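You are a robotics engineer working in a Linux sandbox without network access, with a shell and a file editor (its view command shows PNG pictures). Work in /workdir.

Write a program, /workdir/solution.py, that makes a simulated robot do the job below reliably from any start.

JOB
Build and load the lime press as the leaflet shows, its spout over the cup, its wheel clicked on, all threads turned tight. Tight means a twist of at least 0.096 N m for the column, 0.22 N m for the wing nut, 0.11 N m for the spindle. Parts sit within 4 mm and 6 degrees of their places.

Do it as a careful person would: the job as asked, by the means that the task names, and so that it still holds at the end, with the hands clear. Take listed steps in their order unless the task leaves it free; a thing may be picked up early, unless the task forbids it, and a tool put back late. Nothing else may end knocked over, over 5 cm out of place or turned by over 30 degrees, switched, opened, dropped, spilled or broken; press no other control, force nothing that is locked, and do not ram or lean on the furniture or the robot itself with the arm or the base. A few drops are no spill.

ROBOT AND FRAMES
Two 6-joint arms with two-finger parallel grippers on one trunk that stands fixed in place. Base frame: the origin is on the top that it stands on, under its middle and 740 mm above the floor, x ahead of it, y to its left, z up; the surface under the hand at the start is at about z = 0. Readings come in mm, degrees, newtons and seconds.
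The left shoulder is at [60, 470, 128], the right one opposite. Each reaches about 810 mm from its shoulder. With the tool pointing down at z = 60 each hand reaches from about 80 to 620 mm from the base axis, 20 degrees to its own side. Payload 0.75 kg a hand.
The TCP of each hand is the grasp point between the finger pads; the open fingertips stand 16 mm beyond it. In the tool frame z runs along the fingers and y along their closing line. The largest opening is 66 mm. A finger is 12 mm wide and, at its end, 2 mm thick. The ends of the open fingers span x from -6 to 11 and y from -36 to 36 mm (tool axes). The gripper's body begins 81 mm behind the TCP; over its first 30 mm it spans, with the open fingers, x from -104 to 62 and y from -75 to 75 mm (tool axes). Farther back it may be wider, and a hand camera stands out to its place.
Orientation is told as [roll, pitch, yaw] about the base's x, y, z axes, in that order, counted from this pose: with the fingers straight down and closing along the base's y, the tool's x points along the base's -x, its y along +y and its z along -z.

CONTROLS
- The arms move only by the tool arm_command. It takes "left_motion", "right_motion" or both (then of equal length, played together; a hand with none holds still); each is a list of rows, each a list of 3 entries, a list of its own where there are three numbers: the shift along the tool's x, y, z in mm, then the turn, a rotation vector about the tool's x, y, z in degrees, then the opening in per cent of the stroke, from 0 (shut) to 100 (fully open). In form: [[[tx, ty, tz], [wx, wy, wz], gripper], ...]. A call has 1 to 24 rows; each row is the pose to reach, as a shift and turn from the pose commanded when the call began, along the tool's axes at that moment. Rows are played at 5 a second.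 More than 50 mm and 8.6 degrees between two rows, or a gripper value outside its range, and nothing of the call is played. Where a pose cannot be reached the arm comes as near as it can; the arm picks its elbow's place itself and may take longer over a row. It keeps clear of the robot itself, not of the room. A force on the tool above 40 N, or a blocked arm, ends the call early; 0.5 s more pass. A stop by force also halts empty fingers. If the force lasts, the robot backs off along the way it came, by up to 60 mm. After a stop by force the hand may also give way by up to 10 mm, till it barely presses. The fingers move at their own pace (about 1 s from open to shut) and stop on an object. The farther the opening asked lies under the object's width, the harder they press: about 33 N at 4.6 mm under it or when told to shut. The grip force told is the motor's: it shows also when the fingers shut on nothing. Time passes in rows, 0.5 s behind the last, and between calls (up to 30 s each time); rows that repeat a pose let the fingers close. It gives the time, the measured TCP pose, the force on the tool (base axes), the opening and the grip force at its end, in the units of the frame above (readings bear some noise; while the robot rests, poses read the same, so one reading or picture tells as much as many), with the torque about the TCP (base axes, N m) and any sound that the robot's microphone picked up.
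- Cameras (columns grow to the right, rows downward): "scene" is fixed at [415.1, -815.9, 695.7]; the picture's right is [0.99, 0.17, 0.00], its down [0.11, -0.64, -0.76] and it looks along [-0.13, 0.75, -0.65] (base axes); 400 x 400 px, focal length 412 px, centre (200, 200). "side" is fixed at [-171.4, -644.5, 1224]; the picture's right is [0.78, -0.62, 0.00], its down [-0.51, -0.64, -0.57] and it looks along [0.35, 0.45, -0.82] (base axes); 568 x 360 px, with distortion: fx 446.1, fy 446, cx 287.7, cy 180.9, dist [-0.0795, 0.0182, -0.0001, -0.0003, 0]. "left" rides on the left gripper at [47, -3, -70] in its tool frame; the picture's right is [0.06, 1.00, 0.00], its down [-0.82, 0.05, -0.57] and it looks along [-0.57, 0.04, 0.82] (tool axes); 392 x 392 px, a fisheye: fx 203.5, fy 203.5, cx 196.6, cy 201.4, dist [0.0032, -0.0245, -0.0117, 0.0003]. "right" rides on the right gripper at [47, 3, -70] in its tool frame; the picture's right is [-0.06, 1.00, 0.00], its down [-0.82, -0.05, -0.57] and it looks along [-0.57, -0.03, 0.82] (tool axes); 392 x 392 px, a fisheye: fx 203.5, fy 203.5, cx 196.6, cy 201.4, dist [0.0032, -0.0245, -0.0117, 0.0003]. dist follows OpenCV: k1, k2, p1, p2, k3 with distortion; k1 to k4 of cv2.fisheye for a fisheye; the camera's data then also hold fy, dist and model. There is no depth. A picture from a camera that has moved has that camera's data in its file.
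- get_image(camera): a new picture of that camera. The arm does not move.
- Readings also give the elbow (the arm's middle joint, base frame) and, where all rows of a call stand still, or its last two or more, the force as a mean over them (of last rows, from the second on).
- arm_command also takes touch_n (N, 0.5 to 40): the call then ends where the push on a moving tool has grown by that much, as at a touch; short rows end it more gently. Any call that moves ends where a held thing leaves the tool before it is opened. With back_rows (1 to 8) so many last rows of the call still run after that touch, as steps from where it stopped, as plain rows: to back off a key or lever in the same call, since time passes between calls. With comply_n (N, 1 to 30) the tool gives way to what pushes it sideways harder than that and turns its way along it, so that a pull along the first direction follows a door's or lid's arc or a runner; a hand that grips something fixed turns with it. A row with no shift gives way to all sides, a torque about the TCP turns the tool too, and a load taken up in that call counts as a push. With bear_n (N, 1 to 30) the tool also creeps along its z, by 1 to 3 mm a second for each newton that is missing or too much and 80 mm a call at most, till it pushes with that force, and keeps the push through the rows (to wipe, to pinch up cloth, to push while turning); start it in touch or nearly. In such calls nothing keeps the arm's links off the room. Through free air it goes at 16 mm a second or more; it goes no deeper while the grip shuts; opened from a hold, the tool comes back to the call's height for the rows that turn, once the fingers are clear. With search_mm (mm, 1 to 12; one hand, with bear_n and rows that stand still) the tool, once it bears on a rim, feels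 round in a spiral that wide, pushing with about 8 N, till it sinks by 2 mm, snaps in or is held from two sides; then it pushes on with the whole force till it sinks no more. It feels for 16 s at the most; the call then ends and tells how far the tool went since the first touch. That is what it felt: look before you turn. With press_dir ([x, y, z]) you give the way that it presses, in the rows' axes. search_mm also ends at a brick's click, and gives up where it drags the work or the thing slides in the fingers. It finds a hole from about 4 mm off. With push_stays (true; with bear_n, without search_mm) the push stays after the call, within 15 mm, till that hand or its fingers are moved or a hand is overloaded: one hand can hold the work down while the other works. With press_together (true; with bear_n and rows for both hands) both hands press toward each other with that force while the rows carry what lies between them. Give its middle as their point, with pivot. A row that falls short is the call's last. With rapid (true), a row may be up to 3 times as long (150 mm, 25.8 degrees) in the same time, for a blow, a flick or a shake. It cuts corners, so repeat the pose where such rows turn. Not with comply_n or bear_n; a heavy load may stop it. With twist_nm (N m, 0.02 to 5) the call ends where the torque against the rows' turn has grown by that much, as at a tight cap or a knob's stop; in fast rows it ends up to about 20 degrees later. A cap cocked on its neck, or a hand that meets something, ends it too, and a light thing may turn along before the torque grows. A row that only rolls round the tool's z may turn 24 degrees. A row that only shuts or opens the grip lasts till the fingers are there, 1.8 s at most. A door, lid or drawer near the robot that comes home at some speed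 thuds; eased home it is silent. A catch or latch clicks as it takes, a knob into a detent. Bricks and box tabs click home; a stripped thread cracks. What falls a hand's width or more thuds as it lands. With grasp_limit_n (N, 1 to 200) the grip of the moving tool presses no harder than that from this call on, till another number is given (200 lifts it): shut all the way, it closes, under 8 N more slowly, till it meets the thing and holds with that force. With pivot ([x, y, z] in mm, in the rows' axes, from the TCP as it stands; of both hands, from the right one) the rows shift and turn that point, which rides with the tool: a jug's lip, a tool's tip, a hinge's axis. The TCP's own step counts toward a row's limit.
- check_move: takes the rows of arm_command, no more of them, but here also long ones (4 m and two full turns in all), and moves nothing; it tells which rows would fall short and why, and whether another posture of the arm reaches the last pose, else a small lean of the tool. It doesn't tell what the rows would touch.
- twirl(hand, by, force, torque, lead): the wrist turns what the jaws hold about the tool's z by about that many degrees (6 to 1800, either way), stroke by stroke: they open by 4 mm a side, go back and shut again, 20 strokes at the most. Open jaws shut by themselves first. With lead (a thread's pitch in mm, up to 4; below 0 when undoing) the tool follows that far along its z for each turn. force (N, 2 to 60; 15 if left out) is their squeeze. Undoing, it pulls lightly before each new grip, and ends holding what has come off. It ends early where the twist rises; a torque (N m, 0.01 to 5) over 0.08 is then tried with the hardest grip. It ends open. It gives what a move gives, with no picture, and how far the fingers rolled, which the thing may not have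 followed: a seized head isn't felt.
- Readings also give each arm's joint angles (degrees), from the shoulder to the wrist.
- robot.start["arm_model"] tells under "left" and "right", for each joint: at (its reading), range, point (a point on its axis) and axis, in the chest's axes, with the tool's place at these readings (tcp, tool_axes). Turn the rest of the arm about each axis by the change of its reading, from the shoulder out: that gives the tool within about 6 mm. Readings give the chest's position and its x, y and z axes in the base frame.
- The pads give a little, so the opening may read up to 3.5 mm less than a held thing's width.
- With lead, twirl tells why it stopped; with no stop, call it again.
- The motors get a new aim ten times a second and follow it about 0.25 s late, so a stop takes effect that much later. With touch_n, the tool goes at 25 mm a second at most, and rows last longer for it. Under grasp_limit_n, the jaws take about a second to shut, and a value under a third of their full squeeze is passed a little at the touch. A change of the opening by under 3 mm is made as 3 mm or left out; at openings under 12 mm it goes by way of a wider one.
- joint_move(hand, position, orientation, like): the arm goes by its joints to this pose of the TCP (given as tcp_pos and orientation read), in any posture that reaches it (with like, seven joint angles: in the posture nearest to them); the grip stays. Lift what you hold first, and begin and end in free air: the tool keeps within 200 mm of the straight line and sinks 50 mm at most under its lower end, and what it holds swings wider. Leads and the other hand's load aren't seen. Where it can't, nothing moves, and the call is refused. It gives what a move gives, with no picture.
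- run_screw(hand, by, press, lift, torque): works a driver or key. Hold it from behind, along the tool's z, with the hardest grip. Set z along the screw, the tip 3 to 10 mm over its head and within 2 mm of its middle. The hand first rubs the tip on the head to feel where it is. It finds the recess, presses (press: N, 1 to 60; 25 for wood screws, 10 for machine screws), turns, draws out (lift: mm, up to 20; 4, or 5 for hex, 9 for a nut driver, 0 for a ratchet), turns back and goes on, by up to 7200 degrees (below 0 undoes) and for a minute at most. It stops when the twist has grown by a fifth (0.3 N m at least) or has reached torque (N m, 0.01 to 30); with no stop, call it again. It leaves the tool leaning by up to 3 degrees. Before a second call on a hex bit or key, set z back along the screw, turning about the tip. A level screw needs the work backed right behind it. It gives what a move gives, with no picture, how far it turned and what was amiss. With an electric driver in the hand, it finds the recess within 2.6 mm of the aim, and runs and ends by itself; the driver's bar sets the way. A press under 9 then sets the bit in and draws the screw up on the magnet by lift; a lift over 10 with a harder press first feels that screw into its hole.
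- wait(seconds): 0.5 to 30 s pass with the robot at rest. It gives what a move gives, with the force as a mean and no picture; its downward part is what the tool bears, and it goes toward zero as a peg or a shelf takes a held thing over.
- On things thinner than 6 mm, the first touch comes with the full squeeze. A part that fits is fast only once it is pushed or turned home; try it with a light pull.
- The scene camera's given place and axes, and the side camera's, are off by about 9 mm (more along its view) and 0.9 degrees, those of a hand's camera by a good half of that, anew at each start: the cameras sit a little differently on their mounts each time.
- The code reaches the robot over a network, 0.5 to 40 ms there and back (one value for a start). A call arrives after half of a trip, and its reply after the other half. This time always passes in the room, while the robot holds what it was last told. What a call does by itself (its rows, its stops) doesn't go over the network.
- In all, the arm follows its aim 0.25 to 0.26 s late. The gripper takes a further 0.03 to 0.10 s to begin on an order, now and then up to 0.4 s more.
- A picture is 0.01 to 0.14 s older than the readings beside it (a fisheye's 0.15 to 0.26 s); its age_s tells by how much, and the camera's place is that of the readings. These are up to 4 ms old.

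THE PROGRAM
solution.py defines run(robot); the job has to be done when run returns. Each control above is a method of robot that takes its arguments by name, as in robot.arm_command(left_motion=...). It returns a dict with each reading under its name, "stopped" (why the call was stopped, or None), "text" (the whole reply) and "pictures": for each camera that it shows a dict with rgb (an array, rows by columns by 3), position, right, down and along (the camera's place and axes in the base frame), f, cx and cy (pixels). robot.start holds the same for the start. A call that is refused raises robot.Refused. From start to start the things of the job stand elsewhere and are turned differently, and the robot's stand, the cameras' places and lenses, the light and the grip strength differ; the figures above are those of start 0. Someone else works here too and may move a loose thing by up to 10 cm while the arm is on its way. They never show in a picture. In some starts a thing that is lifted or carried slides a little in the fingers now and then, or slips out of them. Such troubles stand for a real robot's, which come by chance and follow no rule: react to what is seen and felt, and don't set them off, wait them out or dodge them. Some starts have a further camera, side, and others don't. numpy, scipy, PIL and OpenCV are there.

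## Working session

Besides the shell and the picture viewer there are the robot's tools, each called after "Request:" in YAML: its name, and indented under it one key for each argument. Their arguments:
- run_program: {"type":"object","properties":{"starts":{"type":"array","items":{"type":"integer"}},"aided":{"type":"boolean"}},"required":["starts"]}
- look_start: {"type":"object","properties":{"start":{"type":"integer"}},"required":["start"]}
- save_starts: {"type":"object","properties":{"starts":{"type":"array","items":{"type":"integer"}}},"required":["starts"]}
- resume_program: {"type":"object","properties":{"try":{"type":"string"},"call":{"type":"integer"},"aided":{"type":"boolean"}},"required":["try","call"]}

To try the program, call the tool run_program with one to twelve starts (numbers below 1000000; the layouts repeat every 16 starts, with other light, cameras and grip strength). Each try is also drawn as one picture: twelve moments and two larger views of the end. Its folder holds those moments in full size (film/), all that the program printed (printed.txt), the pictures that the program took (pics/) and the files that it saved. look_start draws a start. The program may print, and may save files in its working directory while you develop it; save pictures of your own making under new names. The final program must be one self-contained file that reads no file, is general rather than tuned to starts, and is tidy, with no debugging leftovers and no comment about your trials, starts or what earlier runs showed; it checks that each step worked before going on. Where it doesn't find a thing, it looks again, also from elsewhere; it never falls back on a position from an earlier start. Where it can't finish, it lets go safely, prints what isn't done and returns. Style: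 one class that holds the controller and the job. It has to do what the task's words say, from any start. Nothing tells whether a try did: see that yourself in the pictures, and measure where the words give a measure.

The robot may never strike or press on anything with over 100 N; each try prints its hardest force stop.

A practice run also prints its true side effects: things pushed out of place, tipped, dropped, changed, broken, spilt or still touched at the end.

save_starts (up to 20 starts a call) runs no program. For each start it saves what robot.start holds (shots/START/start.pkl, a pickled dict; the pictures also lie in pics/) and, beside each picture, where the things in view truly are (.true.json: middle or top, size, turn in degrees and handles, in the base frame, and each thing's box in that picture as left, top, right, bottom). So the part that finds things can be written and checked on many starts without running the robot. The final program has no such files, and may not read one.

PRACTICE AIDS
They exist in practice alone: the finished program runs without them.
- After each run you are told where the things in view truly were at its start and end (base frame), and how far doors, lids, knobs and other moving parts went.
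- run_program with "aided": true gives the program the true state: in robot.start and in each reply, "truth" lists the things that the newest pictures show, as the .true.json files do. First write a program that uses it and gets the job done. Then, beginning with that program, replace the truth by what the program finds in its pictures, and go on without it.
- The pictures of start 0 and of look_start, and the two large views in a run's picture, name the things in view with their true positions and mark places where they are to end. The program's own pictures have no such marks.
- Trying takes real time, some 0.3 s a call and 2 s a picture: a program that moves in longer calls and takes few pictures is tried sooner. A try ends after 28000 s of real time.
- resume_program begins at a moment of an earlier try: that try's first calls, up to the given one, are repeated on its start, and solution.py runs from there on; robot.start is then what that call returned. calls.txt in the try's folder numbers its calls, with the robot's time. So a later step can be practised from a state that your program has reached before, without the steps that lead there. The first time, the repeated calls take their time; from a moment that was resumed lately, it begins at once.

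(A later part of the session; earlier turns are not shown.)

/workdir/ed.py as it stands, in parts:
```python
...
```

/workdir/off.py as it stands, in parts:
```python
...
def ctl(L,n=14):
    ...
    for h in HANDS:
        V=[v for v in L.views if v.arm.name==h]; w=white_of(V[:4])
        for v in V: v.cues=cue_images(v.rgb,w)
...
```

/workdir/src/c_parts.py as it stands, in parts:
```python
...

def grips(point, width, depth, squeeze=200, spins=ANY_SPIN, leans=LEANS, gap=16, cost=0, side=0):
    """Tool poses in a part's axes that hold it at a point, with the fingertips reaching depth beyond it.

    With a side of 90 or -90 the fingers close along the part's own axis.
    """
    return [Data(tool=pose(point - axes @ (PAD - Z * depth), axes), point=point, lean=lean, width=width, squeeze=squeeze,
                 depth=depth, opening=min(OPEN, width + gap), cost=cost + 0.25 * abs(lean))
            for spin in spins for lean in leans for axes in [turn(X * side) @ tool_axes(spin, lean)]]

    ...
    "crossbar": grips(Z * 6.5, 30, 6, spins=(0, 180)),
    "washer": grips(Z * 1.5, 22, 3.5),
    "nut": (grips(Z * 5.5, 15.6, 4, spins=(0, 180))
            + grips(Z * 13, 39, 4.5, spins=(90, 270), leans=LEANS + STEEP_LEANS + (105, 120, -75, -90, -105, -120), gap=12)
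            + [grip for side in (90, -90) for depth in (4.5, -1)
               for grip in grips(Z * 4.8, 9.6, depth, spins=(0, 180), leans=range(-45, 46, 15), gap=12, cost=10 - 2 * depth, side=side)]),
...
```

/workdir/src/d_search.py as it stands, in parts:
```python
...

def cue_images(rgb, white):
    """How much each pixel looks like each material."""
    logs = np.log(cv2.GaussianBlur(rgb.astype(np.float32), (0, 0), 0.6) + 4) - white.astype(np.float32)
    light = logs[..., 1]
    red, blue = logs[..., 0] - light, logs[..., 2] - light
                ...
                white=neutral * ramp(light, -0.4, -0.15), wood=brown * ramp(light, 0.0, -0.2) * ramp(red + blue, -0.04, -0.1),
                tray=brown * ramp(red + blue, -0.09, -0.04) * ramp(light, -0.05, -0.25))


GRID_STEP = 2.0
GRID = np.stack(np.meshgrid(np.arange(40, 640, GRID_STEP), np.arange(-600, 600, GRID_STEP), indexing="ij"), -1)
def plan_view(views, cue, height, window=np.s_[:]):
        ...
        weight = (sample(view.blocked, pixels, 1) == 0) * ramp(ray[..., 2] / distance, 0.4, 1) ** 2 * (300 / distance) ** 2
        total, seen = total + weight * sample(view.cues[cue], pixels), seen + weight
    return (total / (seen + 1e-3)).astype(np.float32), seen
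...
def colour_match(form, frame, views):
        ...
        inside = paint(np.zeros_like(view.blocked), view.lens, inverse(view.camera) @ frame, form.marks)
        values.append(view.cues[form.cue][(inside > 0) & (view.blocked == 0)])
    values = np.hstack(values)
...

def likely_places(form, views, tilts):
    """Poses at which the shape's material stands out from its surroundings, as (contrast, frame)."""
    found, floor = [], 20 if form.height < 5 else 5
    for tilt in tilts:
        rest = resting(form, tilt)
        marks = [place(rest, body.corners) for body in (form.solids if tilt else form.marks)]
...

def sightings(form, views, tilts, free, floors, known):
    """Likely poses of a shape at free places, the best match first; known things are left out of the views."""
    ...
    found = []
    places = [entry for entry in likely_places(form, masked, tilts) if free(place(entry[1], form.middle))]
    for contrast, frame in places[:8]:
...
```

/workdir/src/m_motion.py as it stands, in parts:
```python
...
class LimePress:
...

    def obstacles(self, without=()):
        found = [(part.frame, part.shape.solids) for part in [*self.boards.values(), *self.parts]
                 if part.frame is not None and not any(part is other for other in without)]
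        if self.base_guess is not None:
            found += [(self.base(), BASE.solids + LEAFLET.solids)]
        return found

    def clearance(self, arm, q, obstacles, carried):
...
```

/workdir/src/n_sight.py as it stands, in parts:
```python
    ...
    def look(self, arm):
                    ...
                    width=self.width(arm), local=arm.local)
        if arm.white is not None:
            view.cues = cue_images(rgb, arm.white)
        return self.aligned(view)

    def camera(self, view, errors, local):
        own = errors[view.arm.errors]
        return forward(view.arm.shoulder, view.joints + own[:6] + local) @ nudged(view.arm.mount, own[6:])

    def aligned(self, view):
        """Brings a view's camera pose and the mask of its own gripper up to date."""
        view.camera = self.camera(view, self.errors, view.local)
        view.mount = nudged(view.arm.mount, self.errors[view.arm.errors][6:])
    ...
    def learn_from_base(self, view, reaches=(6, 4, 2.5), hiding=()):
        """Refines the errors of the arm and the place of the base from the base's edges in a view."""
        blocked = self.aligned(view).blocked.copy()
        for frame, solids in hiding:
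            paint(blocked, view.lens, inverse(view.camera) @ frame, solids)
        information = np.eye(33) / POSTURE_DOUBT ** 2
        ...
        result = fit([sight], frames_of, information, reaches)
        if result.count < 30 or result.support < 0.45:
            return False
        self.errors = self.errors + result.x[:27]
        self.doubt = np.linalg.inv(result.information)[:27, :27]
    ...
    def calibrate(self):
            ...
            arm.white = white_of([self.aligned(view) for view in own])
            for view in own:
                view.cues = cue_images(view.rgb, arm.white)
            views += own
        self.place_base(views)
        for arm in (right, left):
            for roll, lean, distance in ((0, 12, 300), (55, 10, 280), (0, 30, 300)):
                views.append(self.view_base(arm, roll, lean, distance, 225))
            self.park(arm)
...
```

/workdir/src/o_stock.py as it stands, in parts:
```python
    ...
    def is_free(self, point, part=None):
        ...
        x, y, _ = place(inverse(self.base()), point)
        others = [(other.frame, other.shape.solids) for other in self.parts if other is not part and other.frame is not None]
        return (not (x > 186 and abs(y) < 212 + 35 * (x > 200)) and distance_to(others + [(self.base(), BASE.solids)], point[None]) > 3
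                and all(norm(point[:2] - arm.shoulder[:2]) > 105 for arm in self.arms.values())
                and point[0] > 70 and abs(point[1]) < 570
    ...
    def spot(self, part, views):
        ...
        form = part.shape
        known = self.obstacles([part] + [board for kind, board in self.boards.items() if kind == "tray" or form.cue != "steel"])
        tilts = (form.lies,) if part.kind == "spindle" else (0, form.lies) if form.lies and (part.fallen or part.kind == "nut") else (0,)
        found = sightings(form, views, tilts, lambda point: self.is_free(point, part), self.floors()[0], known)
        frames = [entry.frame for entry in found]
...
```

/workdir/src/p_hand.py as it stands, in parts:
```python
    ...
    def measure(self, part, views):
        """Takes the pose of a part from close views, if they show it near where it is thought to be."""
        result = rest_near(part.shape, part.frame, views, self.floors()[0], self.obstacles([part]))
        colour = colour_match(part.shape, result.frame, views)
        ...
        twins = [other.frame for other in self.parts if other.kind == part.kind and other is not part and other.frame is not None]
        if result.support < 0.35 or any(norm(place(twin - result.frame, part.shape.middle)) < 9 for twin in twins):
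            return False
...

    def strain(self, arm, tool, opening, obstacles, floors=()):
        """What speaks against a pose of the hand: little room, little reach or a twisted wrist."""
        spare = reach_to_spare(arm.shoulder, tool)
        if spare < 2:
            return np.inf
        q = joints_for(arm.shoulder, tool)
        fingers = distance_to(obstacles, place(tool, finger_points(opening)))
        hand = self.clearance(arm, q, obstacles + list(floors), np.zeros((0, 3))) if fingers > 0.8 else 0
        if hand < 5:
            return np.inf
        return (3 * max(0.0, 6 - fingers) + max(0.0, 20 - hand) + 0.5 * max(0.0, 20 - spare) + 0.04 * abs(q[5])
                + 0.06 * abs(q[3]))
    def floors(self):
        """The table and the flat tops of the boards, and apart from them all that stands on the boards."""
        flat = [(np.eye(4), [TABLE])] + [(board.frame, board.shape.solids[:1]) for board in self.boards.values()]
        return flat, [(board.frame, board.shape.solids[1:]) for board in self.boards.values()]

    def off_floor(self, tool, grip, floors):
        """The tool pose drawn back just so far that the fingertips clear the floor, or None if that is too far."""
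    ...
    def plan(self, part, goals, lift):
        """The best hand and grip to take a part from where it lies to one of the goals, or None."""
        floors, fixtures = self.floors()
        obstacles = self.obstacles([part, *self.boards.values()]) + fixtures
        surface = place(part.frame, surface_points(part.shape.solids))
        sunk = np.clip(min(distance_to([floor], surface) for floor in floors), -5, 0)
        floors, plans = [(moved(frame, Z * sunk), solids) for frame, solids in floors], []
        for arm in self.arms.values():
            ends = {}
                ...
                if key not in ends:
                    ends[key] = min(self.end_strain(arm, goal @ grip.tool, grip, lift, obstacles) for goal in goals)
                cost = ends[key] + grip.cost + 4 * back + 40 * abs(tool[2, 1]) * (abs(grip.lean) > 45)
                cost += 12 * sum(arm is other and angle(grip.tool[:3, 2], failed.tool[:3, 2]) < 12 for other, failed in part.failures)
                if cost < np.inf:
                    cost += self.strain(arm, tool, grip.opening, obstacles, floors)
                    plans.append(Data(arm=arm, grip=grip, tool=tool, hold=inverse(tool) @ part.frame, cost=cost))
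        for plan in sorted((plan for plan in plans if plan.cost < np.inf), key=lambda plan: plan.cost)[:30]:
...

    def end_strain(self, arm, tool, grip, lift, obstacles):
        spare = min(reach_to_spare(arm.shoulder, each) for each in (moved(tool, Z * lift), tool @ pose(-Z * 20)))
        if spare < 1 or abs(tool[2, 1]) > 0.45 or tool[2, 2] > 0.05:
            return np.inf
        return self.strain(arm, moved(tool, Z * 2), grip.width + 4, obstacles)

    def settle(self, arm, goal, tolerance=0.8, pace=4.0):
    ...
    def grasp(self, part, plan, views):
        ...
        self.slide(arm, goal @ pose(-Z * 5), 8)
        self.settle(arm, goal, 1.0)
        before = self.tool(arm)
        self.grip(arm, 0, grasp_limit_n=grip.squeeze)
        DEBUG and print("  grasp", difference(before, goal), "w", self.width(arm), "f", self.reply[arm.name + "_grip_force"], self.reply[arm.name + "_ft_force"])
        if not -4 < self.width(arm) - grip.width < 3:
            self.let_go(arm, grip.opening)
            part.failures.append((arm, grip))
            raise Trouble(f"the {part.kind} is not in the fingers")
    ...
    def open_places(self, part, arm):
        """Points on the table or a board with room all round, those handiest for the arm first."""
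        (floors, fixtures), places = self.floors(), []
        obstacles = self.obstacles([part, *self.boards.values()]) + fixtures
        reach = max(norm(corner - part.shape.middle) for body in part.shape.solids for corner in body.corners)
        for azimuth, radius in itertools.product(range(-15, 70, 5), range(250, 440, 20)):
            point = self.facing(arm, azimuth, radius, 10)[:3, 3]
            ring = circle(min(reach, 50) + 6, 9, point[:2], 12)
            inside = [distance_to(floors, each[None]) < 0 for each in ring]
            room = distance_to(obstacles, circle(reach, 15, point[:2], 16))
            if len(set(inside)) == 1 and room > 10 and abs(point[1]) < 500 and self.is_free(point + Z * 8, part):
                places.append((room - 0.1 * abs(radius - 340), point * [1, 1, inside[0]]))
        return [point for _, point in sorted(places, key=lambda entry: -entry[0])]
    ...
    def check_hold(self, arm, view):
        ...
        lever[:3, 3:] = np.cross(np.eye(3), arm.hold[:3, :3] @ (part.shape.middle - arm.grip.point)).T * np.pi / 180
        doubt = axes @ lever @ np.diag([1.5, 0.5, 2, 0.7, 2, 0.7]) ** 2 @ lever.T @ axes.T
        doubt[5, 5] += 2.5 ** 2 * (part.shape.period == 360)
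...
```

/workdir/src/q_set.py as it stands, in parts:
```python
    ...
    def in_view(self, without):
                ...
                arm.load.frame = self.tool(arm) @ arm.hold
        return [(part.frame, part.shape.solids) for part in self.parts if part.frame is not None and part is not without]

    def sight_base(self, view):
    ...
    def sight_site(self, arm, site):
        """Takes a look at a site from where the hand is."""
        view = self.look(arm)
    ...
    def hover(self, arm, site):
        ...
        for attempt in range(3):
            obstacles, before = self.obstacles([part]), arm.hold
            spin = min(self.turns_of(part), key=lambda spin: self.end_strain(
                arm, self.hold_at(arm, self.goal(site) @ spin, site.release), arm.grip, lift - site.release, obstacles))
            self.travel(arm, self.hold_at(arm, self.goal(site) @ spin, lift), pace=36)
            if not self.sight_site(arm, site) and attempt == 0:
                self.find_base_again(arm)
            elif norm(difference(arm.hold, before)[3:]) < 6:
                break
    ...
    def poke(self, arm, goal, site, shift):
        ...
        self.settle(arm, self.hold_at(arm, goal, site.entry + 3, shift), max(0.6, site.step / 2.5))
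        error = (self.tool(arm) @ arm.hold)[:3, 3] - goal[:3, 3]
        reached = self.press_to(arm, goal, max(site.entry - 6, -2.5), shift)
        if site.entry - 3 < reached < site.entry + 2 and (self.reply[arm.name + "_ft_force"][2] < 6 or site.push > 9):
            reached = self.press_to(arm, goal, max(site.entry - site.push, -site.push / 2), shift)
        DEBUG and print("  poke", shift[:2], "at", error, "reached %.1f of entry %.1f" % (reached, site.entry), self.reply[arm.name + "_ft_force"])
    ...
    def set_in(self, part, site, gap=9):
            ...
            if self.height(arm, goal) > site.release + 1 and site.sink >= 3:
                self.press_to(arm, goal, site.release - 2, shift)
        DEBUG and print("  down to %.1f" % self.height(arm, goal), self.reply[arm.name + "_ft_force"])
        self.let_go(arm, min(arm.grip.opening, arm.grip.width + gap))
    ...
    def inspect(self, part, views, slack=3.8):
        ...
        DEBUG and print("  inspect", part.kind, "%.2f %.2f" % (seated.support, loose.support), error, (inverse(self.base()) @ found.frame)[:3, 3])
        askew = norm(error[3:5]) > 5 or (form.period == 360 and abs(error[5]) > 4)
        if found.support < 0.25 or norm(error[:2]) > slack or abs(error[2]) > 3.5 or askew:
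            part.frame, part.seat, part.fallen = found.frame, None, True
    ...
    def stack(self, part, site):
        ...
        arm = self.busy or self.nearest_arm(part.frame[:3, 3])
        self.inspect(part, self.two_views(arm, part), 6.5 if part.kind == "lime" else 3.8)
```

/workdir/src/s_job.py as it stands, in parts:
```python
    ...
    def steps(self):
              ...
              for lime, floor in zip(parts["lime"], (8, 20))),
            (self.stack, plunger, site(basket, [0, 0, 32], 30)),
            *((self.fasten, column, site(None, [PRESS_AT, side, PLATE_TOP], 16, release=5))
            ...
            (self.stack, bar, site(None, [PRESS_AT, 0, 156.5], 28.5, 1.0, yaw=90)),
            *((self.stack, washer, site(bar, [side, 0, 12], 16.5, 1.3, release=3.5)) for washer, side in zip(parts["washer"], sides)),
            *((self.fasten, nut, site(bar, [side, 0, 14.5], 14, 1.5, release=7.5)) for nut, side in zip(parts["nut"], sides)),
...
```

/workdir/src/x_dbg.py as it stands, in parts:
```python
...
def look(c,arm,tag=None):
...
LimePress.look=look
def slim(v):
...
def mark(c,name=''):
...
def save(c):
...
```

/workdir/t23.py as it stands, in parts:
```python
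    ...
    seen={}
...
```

```bash
cd /workdir
python3 - <<'E'
from ed import sub
# cues on demand
sub('''def cue_images(rgb, white):
    """How much each pixel looks like each material."""
    logs = np.log(cv2.GaussianBlur(rgb.astype(np.float32), (0, 0), 0.6) + 4) - white.astype(np.float32)
''','''def cue_image(view, cue):
    """How much each pixel looks like a material."""
    logs = np.log(cv2.GaussianBlur(view.rgb.astype(np.float32), (0, 0), 0.6) + 4) - view.arm.white.astype(np.float32)
''')
sub('''ramp(light, -0.05, -0.25))


GRID_STEP''','''ramp(light, -0.05, -0.25))[cue]


GRID_STEP''')
sub('''sample(view.cues[cue], pixels)''','''sample(cue_image(view, cue), pixels)''')
sub('''view.cues[form.cue][(inside''','''cue_image(view, form.cue)[(inside''')
sub('''        if arm.white is not None:
            view.cues = cue_images(rgb, arm.white)
''','')
sub('''            for view in own:
                view.cues = cue_images(view.rgb, arm.white)
''','')
sub('''v.parts=[(p.kind,None if p.frame is None else p.frame.copy()) for p in c.parts]; LOG.append(v); return v''',
'''v.parts=[(p.kind,None if p.frame is None else p.frame.copy()) for p in c.parts]; LOG.append(v)
    if len(LOG)>24: LOG[-24]=slim(LOG[-24])
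    return v''')
sub('''    STATES[c.robot.n]=zlib.compress(pickle.dumps(d)); print''','''    STATES[c.robot.n]=zlib.compress(pickle.dumps(d)); pickle.dump(STATES,open('states.pkl','wb')); print''')
# grips
sub('''gap=16, cost=0, side=0):''','''gap=16, cost=0, side=0, low=False):''')
sub('''    With a side of 90 or -90 the fingers close along the part's own axis.
''','''    With a side of 90 or -90 the fingers close along the part's own axis. A low grip needs the tips on the floor.
''')
sub('''                 depth=depth, opening=''','''                 depth=depth, low=low, opening=''')
sub('''    "washer": grips(Z * 1.5, 22, 3.5),''','''    "washer": grips(Z * 1.5, 22, 3.5, low=True),''')
sub('''            + grips(Z * 13, 39, 4.5, spins=(90, 270), leans=LEANS + STEEP_LEANS + (105, 120, -75, -90, -105, -120), gap=12)
''','''            + grips(Z * 13, 39, 4.5, spins=(90, 270), leans=LEANS + STEEP_LEANS + (-75, -90), gap=12)
            + grips(Z * 13.5, 38, 9.5, spins=(75, 105, 255, 285), leans=STEEP_LEANS + (-75, -90), gap=12, cost=8, low=True)
''')
sub('''        """The table and the flat tops of the boards, and apart from them all that stands on the boards."""
        flat = [(np.eye(4), [TABLE])] + [(board.frame, board.shape.solids[:1]) for board in self.boards.values()]
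        return flat, [(board.frame, board.shape.solids[1:]) for board in self.boards.values()]
''','''        """The table, the boards and the base's plate."""
        return [(np.eye(4), [TABLE])] + [(frame, solids[:1]) for frame, solids in self.furniture()]

    def uprights(self, without):
        """All that stands on the floors, but for one part."""
        return [(frame, solids[1:]) for frame, solids in self.furniture()] + self.placed([without])
''')
sub('''    def obstacles(self, without=()):
        found = [(part.frame, part.shape.solids) for part in [*self.boards.values(), *self.parts]
                 if part.frame is not None and not any(part is other for other in without)]
        if self.base_guess is not None:
            found += [(self.base(), BASE.solids + LEAFLET.solids)]
        return found
''','''    def furniture(self):
        """The boards and the base with the leaflet behind it, each as (frame, solids), its flat plate first."""
        found = [(board.frame, board.shape.solids) for board in self.boards.values()]
        return found + ([] if self.base_guess is None else [(self.base(), BASE.solids + LEAFLET.solids)])

    def placed(self, without=()):
        return [(part.frame, part.shape.solids) for part in self.parts
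                if part.frame is not None and not any(part is other for other in without)]

    def obstacles(self, without=()):
        return self.furniture() + self.placed(without)
''')
sub('''        return [(part.frame, part.shape.solids) for part in self.parts if part.frame is not None and part is not without]
''','''        return self.placed([without])
''')
sub('''        others = [(other.frame, other.shape.solids) for other in self.parts if other is not part and other.frame is not None]
        return (not (x > 186 and abs(y) < 212 + 35 * (x > 200)) and distance_to(others + [(self.base(), BASE.solids)], point[None]) > 3
''','''        others = self.placed([part]) + [(self.base(), BASE.solids[1:] if part and part.fallen else BASE.solids)]
        return (not (x > 186 and abs(y) < 212 + 35 * (x > 200)) and distance_to(others, point[None]) > 3
''')
sub('''        known = self.obstacles([part] + [board for kind, board in self.boards.items() if kind == "tray" or form.cue != "steel"])
''','''        known = self.placed([part]) + [(self.base(), (BASE.solids[1:] if part.fallen and form.cue != "red" else BASE.solids) + LEAFLET.solids)]
        if form.cue == "steel" and "board" in self.boards:
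            known.append((self.boards["board"].frame, BOARD.solids))
''')
sub('''found = sightings(form, views, tilts, lambda point: self.is_free(point, part), self.floors()[0], known)''',
'''levels = (5, 20) if part.fallen else (20,) if part.kind == "washer" else (5,)
        found = sightings(form, views, tilts, levels, lambda point: self.is_free(point, part), self.floors(), known)''')
sub('''def sightings(form, views, tilts, free, floors, known):''','''def sightings(form, views, tilts, levels, free, floors, known):''')
sub('''likely_places(form, masked, tilts) if''','''likely_places(form, masked, tilts, levels) if''')
sub('''def likely_places(form, views, tilts):
    """Poses at which the shape's material stands out from its surroundings, as (contrast, frame)."""
    found, floor = [], 20 if form.height < 5 else 5
    for tilt in tilts:
''','''def likely_places(form, views, tilts, levels):
    """Poses at which the shape's material stands out from its surroundings, as (contrast, frame)."""
    found = []
    for tilt, floor in itertools.product(tilts, levels):
''')
sub('''views, self.floors()[0], self.obstacles([part]))''','''views, self.floors(), self.obstacles([part]))''')
sub('''        if result.support < 0.35 or any(''','''        poor = result.support < (0.35 if part.shape.rests else 0.42) or colour < 0.3
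        if poor or any(''')
sub('''    def strain(self, arm, tool, opening, obstacles, floors=()):
        """What speaks against a pose of the hand: little room, little reach or a twisted wrist."""
        spare = reach_to_spare(arm.shoulder, tool)
        if spare < 2:
            return np.inf
        q = joints_for(arm.shoulder, tool)
        fingers = distance_to(obstacles, place(tool, finger_points(opening)))
        hand = self.clearance(arm, q, obstacles + list(floors), np.zeros((0, 3))) if fingers > 0.8 else 0
        if hand < 5:
            return np.inf
''','''    def strain(self, arm, tool, widths, uprights, slack=0.0):
        """What speaks against a pose of the hand: little room, little reach or a twisted wrist."""
        spare = reach_to_spare(arm.shoulder, tool)
        if spare + slack < 2:
            return np.inf
        q = joints_for(arm.shoulder, tool)
        fingers = distance_to(uprights, place(tool, np.vstack([finger_points(width) for width in widths])))
        hand = self.clearance(arm, q, uprights + self.floors(), np.zeros((0, 3))) if fingers + slack > 0.8 else -np.inf
        if hand + slack < 5:
            return np.inf
''')
sub('''        floors, fixtures = self.floors()
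        obstacles = self.obstacles([part, *self.boards.values()]) + fixtures
        surface = place(part.frame, surface_points(part.shape.solids))
        sunk = np.clip(min(distance_to([floor], surface) for floor in floors), -5, 0)
        floors, plans = [(moved(frame, Z * sunk), solids) for frame, solids in floors], []
''','''        uprights, plans = self.uprights(part), []
        lowest = place(part.frame, surface_points(part.shape.solids))[:, 2].min()
        sunk = np.clip(lowest - self.floor_under(place(part.frame, part.shape.middle)), -5, 0)
        floors = [(moved(frame, Z * sunk), solids) for frame, solids in self.floors()]
''')
sub('''grip, lift, obstacles) for goal in goals)
                cost = ends[key] + grip.cost + 4 * back + 40''','''grip, lift, uprights) for goal in goals)
                cost = ends[key] + grip.cost + 4 * back * (not grip.low) + 40''')
sub('''                    cost += self.strain(arm, tool, grip.opening, obstacles, floors)
                    plans.append(Data(arm=arm, grip=grip, tool=tool, hold=inverse(tool) @ part.frame, cost=cost))''',
'''                    cost += self.strain(arm, tool, (grip.opening, grip.width), uprights)
                    plans.append(Data(arm=arm, grip=grip, tool=tool, hold=inverse(tool) @ part.frame, cost=cost,
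                                      touch=grip.low and back > 0))''')
sub('''    def end_strain(self, arm, tool, grip, lift, obstacles):
        spare = min(reach_to_spare(arm.shoulder, each) for each in (moved(tool, Z * lift), tool @ pose(-Z * 20)))
        if spare < 1 or abs(tool[2, 1]) > 0.45 or tool[2, 2] > 0.05:
            return np.inf
        return self.strain(arm, moved(tool, Z * 2), grip.width + 4, obstacles)
''','''    def end_strain(self, arm, tool, grip, lift, uprights, slack=0.0):
        """What speaks against setting a load down in this pose of the hand, coming from lift above it."""
        spare = min(reach_to_spare(arm.shoulder, each) for each in (moved(tool, Z * lift), tool @ pose(-Z * 20)))
        if spare + slack < 1 or abs(tool[2, 1]) > 0.45 or tool[2, 2] > 0.05 + 0.03 * slack:
            return np.inf
        return self.strain(arm, moved(tool, Z * 2), [grip.width + 4], uprights, slack) + 5 * max(0.0, 1 - spare)
''')
sub('''    def off_floor(self, tool, grip, floors):''','''    def floor_under(self, point):
        """The height of the floor at a point."""
        return max(height for height in (0, 10, PLATE_TOP) if distance_to(self.floors(), np.array([[*point[:2], height - 1]])) < 0)

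    def off_floor(self, tool, grip, floors):''')
sub('''        self.settle(arm, goal, 1.0)
        before = self.tool(arm)
        self.grip(arm, 0, grasp_limit_n=grip.squeeze)
''','''        self.settle(arm, goal, 1.0)
        if plan.touch:
            self.slide(arm, moved(goal, -Z * 3), 3)
        before = self.tool(arm)
        if (before - goal)[2, 3] < 4:
            self.grip(arm, 0, grasp_limit_n=grip.squeeze)
''')
sub('''        (floors, fixtures), places = self.floors(), []
        obstacles = self.obstacles([part, *self.boards.values()]) + fixtures
''','''        obstacles, places = self.uprights(part) + [(self.base(), BASE.solids)], []
''')
sub('''            ring = circle(min(reach, 50) + 6, 9, point[:2], 12)
            inside = [distance_to(floors, each[None]) < 0 for each in ring]
''','''            levels = {self.floor_under(each) for each in circle(min(reach, 50) + 12, 0, point[:2], 12)}
''')
sub('''if len(set(inside)) == 1 and room''','''if len(levels) == 1 and room''')
sub('''point * [1, 1, inside[0]]))''','''np.r_[point[:2], levels.pop()]))''')
sub('''np.diag([1.5, 0.5, 2, 0.7, 2, 0.7]) ** 2 @''','''np.diag([1.5, 0.5, 2] + ([2, 4, 2] if part.kind == "nut" else [0.7, 2, 0.7])) ** 2 @''')
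# hover, base
sub('''            obstacles, before = self.obstacles([part]), arm.hold
            spin = min(self.turns_of(part), key=lambda spin: self.end_strain(
                arm, self.hold_at(arm, self.goal(site) @ spin, site.release), arm.grip, lift - site.release, obstacles))
            self.travel(arm, self.hold_at(arm, self.goal(site) @ spin, lift), pace=36)
            if not self.sight_site(arm, site) and attempt == 0:
                self.find_base_again(arm)
''','''            uprights, before, spins = self.uprights(part), arm.hold, self.turns_of(part)
            strains = [self.end_strain(arm, self.hold_at(arm, self.goal(site) @ spin, site.release), arm.grip,
                                       lift - site.release, uprights, slack=4) for spin in spins]
            if min(strains) == np.inf:
                raise Trouble(f"the {part.kind} lies badly in the fingers")
            spin = spins[np.argmin(strains)]
            self.travel(arm, self.hold_at(arm, self.goal(site) @ spin, lift), pace=36)
            if self.sight_site(arm, site) is False and attempt == 0:
                self.find_base_again(arm)
''')
sub('''        """Takes a look at a site from where the hand is."""''','''        """Takes a look at a site; tells whether it is where it should be, or None if too little of it shows."""''')
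sub('''        if result.count < 30 or result.support < 0.45:
            return False
''','''        if result.count < 30 or result.support < 0.45:
            return False if result.count > 60 and result.support < 0.3 else None
''')
sub('''        """Refines the errors of the arm and the place of the base from the base's edges in a view."""''',
'''        """Refines the errors of the arm and the place of the base from the base's edges in a view.

        Tells whether the base has been found, or None if too little of it shows.
        """''')
sub('''        self.place_base(views)
        for view in views:
            self.learn_from_base(view, (22, 14, 8, 5, 3, 2.5), self.in_view(None))
''','''        before = self.base_guess, self.errors.copy(), self.doubt.copy()
        with contextlib.suppress(Trouble):
            self.place_base(views)
            if sum(bool(self.learn_from_base(view, (22, 14, 8, 5, 3, 2.5), self.in_view(None))) for view in views) > 1:
                return
        self.base_guess, self.errors, self.doubt = before
        self.follow_base()
''')
sub('''        self.aligned(view)
        for part in self.parts:
            if part.seat is not None:
                part.frame = self.base() @ part.seat
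        return True
''','''        self.aligned(view)
        self.follow_base()
        return True

    def follow_base(self):
        for part in self.parts:
            if part.seat is not None:
                part.frame = self.base() @ part.seat
''')
sub('''        error = (self.tool(arm) @ arm.hold)[:3, 3] - goal[:3, 3]
''','''        error = (self.tool(arm) @ arm.hold)[:3, 3] - goal[:3, 3]
        if norm((error - shift)[:2]) > 5:
            raise Trouble(f"the {arm.load.kind} cannot be brought over its place")
''')
sub('''                self.press_to(arm, goal, site.release - 2, shift)
        DEBUG and print("  down to %.1f" % self.height(arm, goal), self.reply[arm.name + "_ft_force"])''',
'''                self.press_to(arm, goal, site.release, shift)
        DEBUG and print("  down to", (self.tool(arm) @ arm.hold - goal)[:3, 3], self.reply[arm.name + "_ft_force"])''')
sub('''site(basket, [0, 0, 32], 30)),''','''site(basket, [0, 0, 33], 29, release=1)),''')
sub('''16.5, 1.3, release=3.5))''','''16.5, 1.3, release=5.5))''')
sub('''        askew = norm(error[3:5]) > 5 or (form.period == 360 and abs(error[5]) > 4)
        if found.support < 0.25 or norm(error[:2]) > slack or abs(error[2]) > 3.5 or askew:''',
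'''        askew = norm(error[3:5]) > (25 if part.kind == "lime" else 5) or (form.period == 360 and abs(error[5]) > 4)
        if found.support < 0.25 or norm(error[:2]) > slack or abs(error[2]) > (14 if part.kind == "lime" else 3.5) or askew:''')
sub('''self.inspect(part, self.two_views(arm, part), 6.5 if part.kind == "lime" else 3.8)''','''self.inspect(part, self.two_views(arm, part), 8 if part.kind == "lime" else 3.8)''')
E
grep -n "floors()\|\.cues\|self.obstacles(\[part, " src/*.py | cut -c1-170; sed -i '/for v in V: v.cues=/d; s/w=white_of(V\[:4\])/w=white_of(V[:4]); [setattr(v.arm,"white",w) for v in V]/' off.py; cat off.py; cat t15.py | head -20
```

```text
src/o_stock.py:37:        found = sightings(form, views, tilts, levels, lambda point: self.is_free(point, part), self.floors(), known)
src/p_hand.py:75:        result = rest_near(part.shape, part.frame, views, self.floors(), self.obstacles([part]))
src/p_hand.py:92:        hand = self.clearance(arm, q, uprights + self.floors(), np.zeros((0, 3))) if fingers + slack > 0.8 else -np.inf
src/p_hand.py:108:        return max(height for height in (0, 10, PLATE_TOP) if distance_to(self.floors(), np.array([[*point[:2], height - 1]])) < 0)
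src/p_hand.py:124:        floors = [(moved(frame, Z * sunk), solids) for frame, solids in self.floors()]
from dev import *
for f in sorted(glob.glob('/workdir/src/[m-w]_*.py'))[:1]: exec(compile(''.join(open(g).read() for g in sorted(glob.glob('/workdir/src/[m-w]_*.py'))),'cls','exec'))
KIND={'slice':'lime'}
def kind_of(t): k=t['name'].split()[-1]; return KIND.get(k,k)
def ctl(L,n=14):
    c=LimePress.__new__(LimePress); c.arms={v.arm.name:v.arm for v in L.views}; c.errors=L.errors; c.doubt=L.doubt; c.base_guess=L.base_guess; c.boards={}; c.parts=[]
    for h in HANDS:
        V=[v for v in L.views if v.arm.name==h]; w=white_of(V[:4]); [setattr(v.arm,"white",w) for v in V]
    return c
from off import *
S=(0,2,3,7,9,11,13,14,1)
def get(s):
    L=load(f'024_start{s}'); c=ctl(L); B=pickle.load(open(f'runs/024_start{s}/boards.pkl','rb'))
    c.boards={k:Data(frame=f,shape=TRAY if k=='tray' else BOARD) for k,f in B.items()}
    c.parts=[Data(kind=k,shape=SHAPES[k],frame=f,seat=None,misses=[]) for k,f in L.parts]
    return L,c
def ov(v,form,frames,half=60,k=3):
    pts=[project(v,place(f,outline(form,place(inverse(f),v.camera[:3,3]),0.025)[:,0])) for f in frames]
    return draw(v.rgb,pts,None,half,k)
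def grid(ims,n,name='v/s.png'):
    ims=ims+[0*ims[0]]*(-len(ims)%n); cv2.imwrite(name,np.vstack([np.hstack(ims[i:i+n]) for i in range(0,len(ims),n)]))
if __name__=='__main__':
    ims=[]
    for s in S:
        L,c=get(s); V=[v for v in L.views if v.tag=='spindle']
        for v in V[:2]: ims.append(ov(v,SHAPES['spindle'],[v.guess],60,2))
    grid(ims,6)
```

```bash
cd /workdir && (timeout 500 python3 t19.py 2>&1 | cut -c1-150 | grep -v "^      true" > /tmp/a.txt & python3 - <<'E' > /tmp/b.txt
s=open('t23.py').read().replace("R=turn(Z*t['yaw'])@turn(X*t['tilt']);","R=turn(Z*t['yaw'])@turn(X*t['tilt'])@turn(Z*(18*ROLL if t['tilt']>80 else 0)); t['centre'][2]+=0.6*(t['tilt']>80);").replace("def true_nuts","ROLL=int(sys.argv.pop(1))\ndef true_nuts")
open('t23.py','w').write(s)
import os; os.system('python3 t23.py 1 0 1 2 4 5 6 7 9 10 11 13')
E
wait; cat /tmp/a.txt /tmp/b.txt)
```

```text
0 [13, 26, 7] 1.1   measure spindle [ 553.53 -380.58   13.3 ] [0.77, 0.62, 0.15] support 0.55 colour 0.58
  measure nut [ 395.44 -322.57   19.66] [0.84, -0.54, 0.04] support 0.66 colour 0.94
  measure wheel [ 457.62 -409.05   20.65] [0.02, -0.3, 0.95] support 0.83 colour 0.75
2 [4, 12] 0.9   measure spindle [ 451.34 -320.12   15.16] [0.06, 1.0, -0.06] support 0.08 colour 0.00
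  measure nut [ 197.61 -368.64   19.61] [-1.0, 0.03, 0.03] support 0.53 colour 0.95
  measure nut [ 278.07 -267.42   20.87] [-0.0, -0.0, 1.0] support 0.80 colour 0.92
  measure wheel [ 422.44 -417.28   23.7 ] [0.0, -0.0, 1.0] support 0.87 colour 0.82
3 [2, 10] 1.0   measure spindle [ 489.34 -354.38   18.74] [0.55, 0.75, 0.36] support 0.63 colour 0.53
  measure nut [ 333.09 -212.82   21.69] [-0.0, -0.0, 1.0] support 0.74 colour 0.96
  measure nut [ 272.56 -212.92   21.58] [0.0, 0.0, 1.0] support 0.70 colour 0.96
  measure wheel [ 300.27 -342.27   20.39] [-0.0, 0.0, 1.0] support 0.86 colour 0.82
7 [1, 922, 916, 945, 916, 939, 965, 927] 2.0   measure spindle [ 518.16 -379.01   19.47] [-0.87, 0.34, 0.36] support 0.50 colour 0.52
  measure nut [ 272.5  -453.79   19.72] [0.04, -1.0, 0.02] support 0.69 colour 0.87
  measure nut [ 333.84 -346.17   21.54] [-0.0, 0.0, 1.0] support 0.84 colour 0.91
  measure wheel [ 339.76 -446.62   21.3 ] [-0.0, 0.0, 1.0] support 0.91 colour 0.79
9 [8, 59, 32, 68, 85, 140, 108, 186] 1.8   measure spindle [ 418.56 -312.55   22.81] [0.97, -0.17, 0.16] support 0.49 colour 0.58
  measure nut [ 278.4  -282.88   20.93] [-0.0, -0.0, 1.0] support 0.84 colour 0.94
  measure wheel [ 242.72 -373.15   21.11] [0.0, 0.0, 1.0] support 0.95 colour 0.88
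11 [6, 19, 36, 24] 1.2   measure spindle [ 513.26 -296.8    14.79] [0.64, -0.77, -0.05] support 0.60 colour 0.57
  measure nut [ 389.26 -371.37   17.28] [-0.08, -1.0, 0.0] support 0.77 colour 0.99
  measure nut [ 226.29 -304.3     9.12] [-0.32, -0.95, -0.05] support 0.78 colour 0.97
  measure wheel [ 310.37 -371.69   21.06] [0.0, -0.0, 1.0] support 0.90 colour 0.76
13 [3, 33] 0.9   measure spindle [418.92 -91.62  12.94] [0.98, -0.09, 0.15] support 0.65 colour 0.55
  measure nut [ 195.47 -316.77    8.86] [0.78, -0.62, 0.0] support 0.71 colour 0.99
  measure nut [ 332.74 -217.91   21.65] [-0.0, 0.0, 1.0] support 0.81 colour 0.95
  measure wheel [ 320.95 -322.16   21.36] [0.0, 0.0, 1.0] support 0.95 colour 0.84
14 [1, 12, 937, 914, 893, 910, 892, 898] 1.7   measure spindle [ 474.86 -356.25   22.15] [-0.98, -0.07, 0.16] support 0.48 colour 0.49
  measure nut [ 335.07 -325.09   23.25] [-0.0, 0.0, 1.0] support 0.77 colour 0.92
  measure nut [ 274.93 -328.9    22.45] [-0.0, 0.0, 1.0] support 0.74 colour 0.90
  measure wheel [ 310.87 -442.18   21.22] [-0.0, -0.0, 1.0] support 0.12 colour 0.03
1 [5, 35, 22] 1.2   measure spindle [ 456.57 -127.01   12.82] [0.96, 0.23, 0.16] support 0.57 colour 0.56
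  measure nut [ 232.88 -391.57   11.72] [0.94, 0.21, 0.28] support 0.75 colour 0.98
  measure nut [ 514.49 -268.99    7.5 ] [0.04, -1.0, -0.02] support 0.78 colour 0.94
  measure wheel [ 335.66 -368.25   21.49] [-0.0, -0.0, 1.0] support 0.95 colour 0.84
0 nut:r-90/53 w38 nut:r-90/51 w38
1 RELAY(0 9.6 8) [ 440. -470.    8.] nut:r56/30 w38 nut:r46/16 w39
2 nut:r20/9 w39 nut:r-90/41 w38
4 RELAY(-15 9.6 40) [ 398. -440.    8.] nut:r56/28 w38 RELAY(0 9.6 6) [ 398. -440.    8.] nut:r56/30 w38
5 nut:r-75/45 w38 nut:r10/6 w39
6 nut:r56/33 w39 nut:r10/5 w15
7 nut:r10/8 w39 nut:r48/34 w38
9 nut:r20/10 w39 nut:r-20/10 w39
10 nut:r10/8 w39 nut:r56/34 w38
11 nut:r48/32 w38 RELAY(0 9.6 20) [ 378. -498.    8.] nut:r56/31 w38
13 nut:r38/18 w39 nut:r56/34 w38
```

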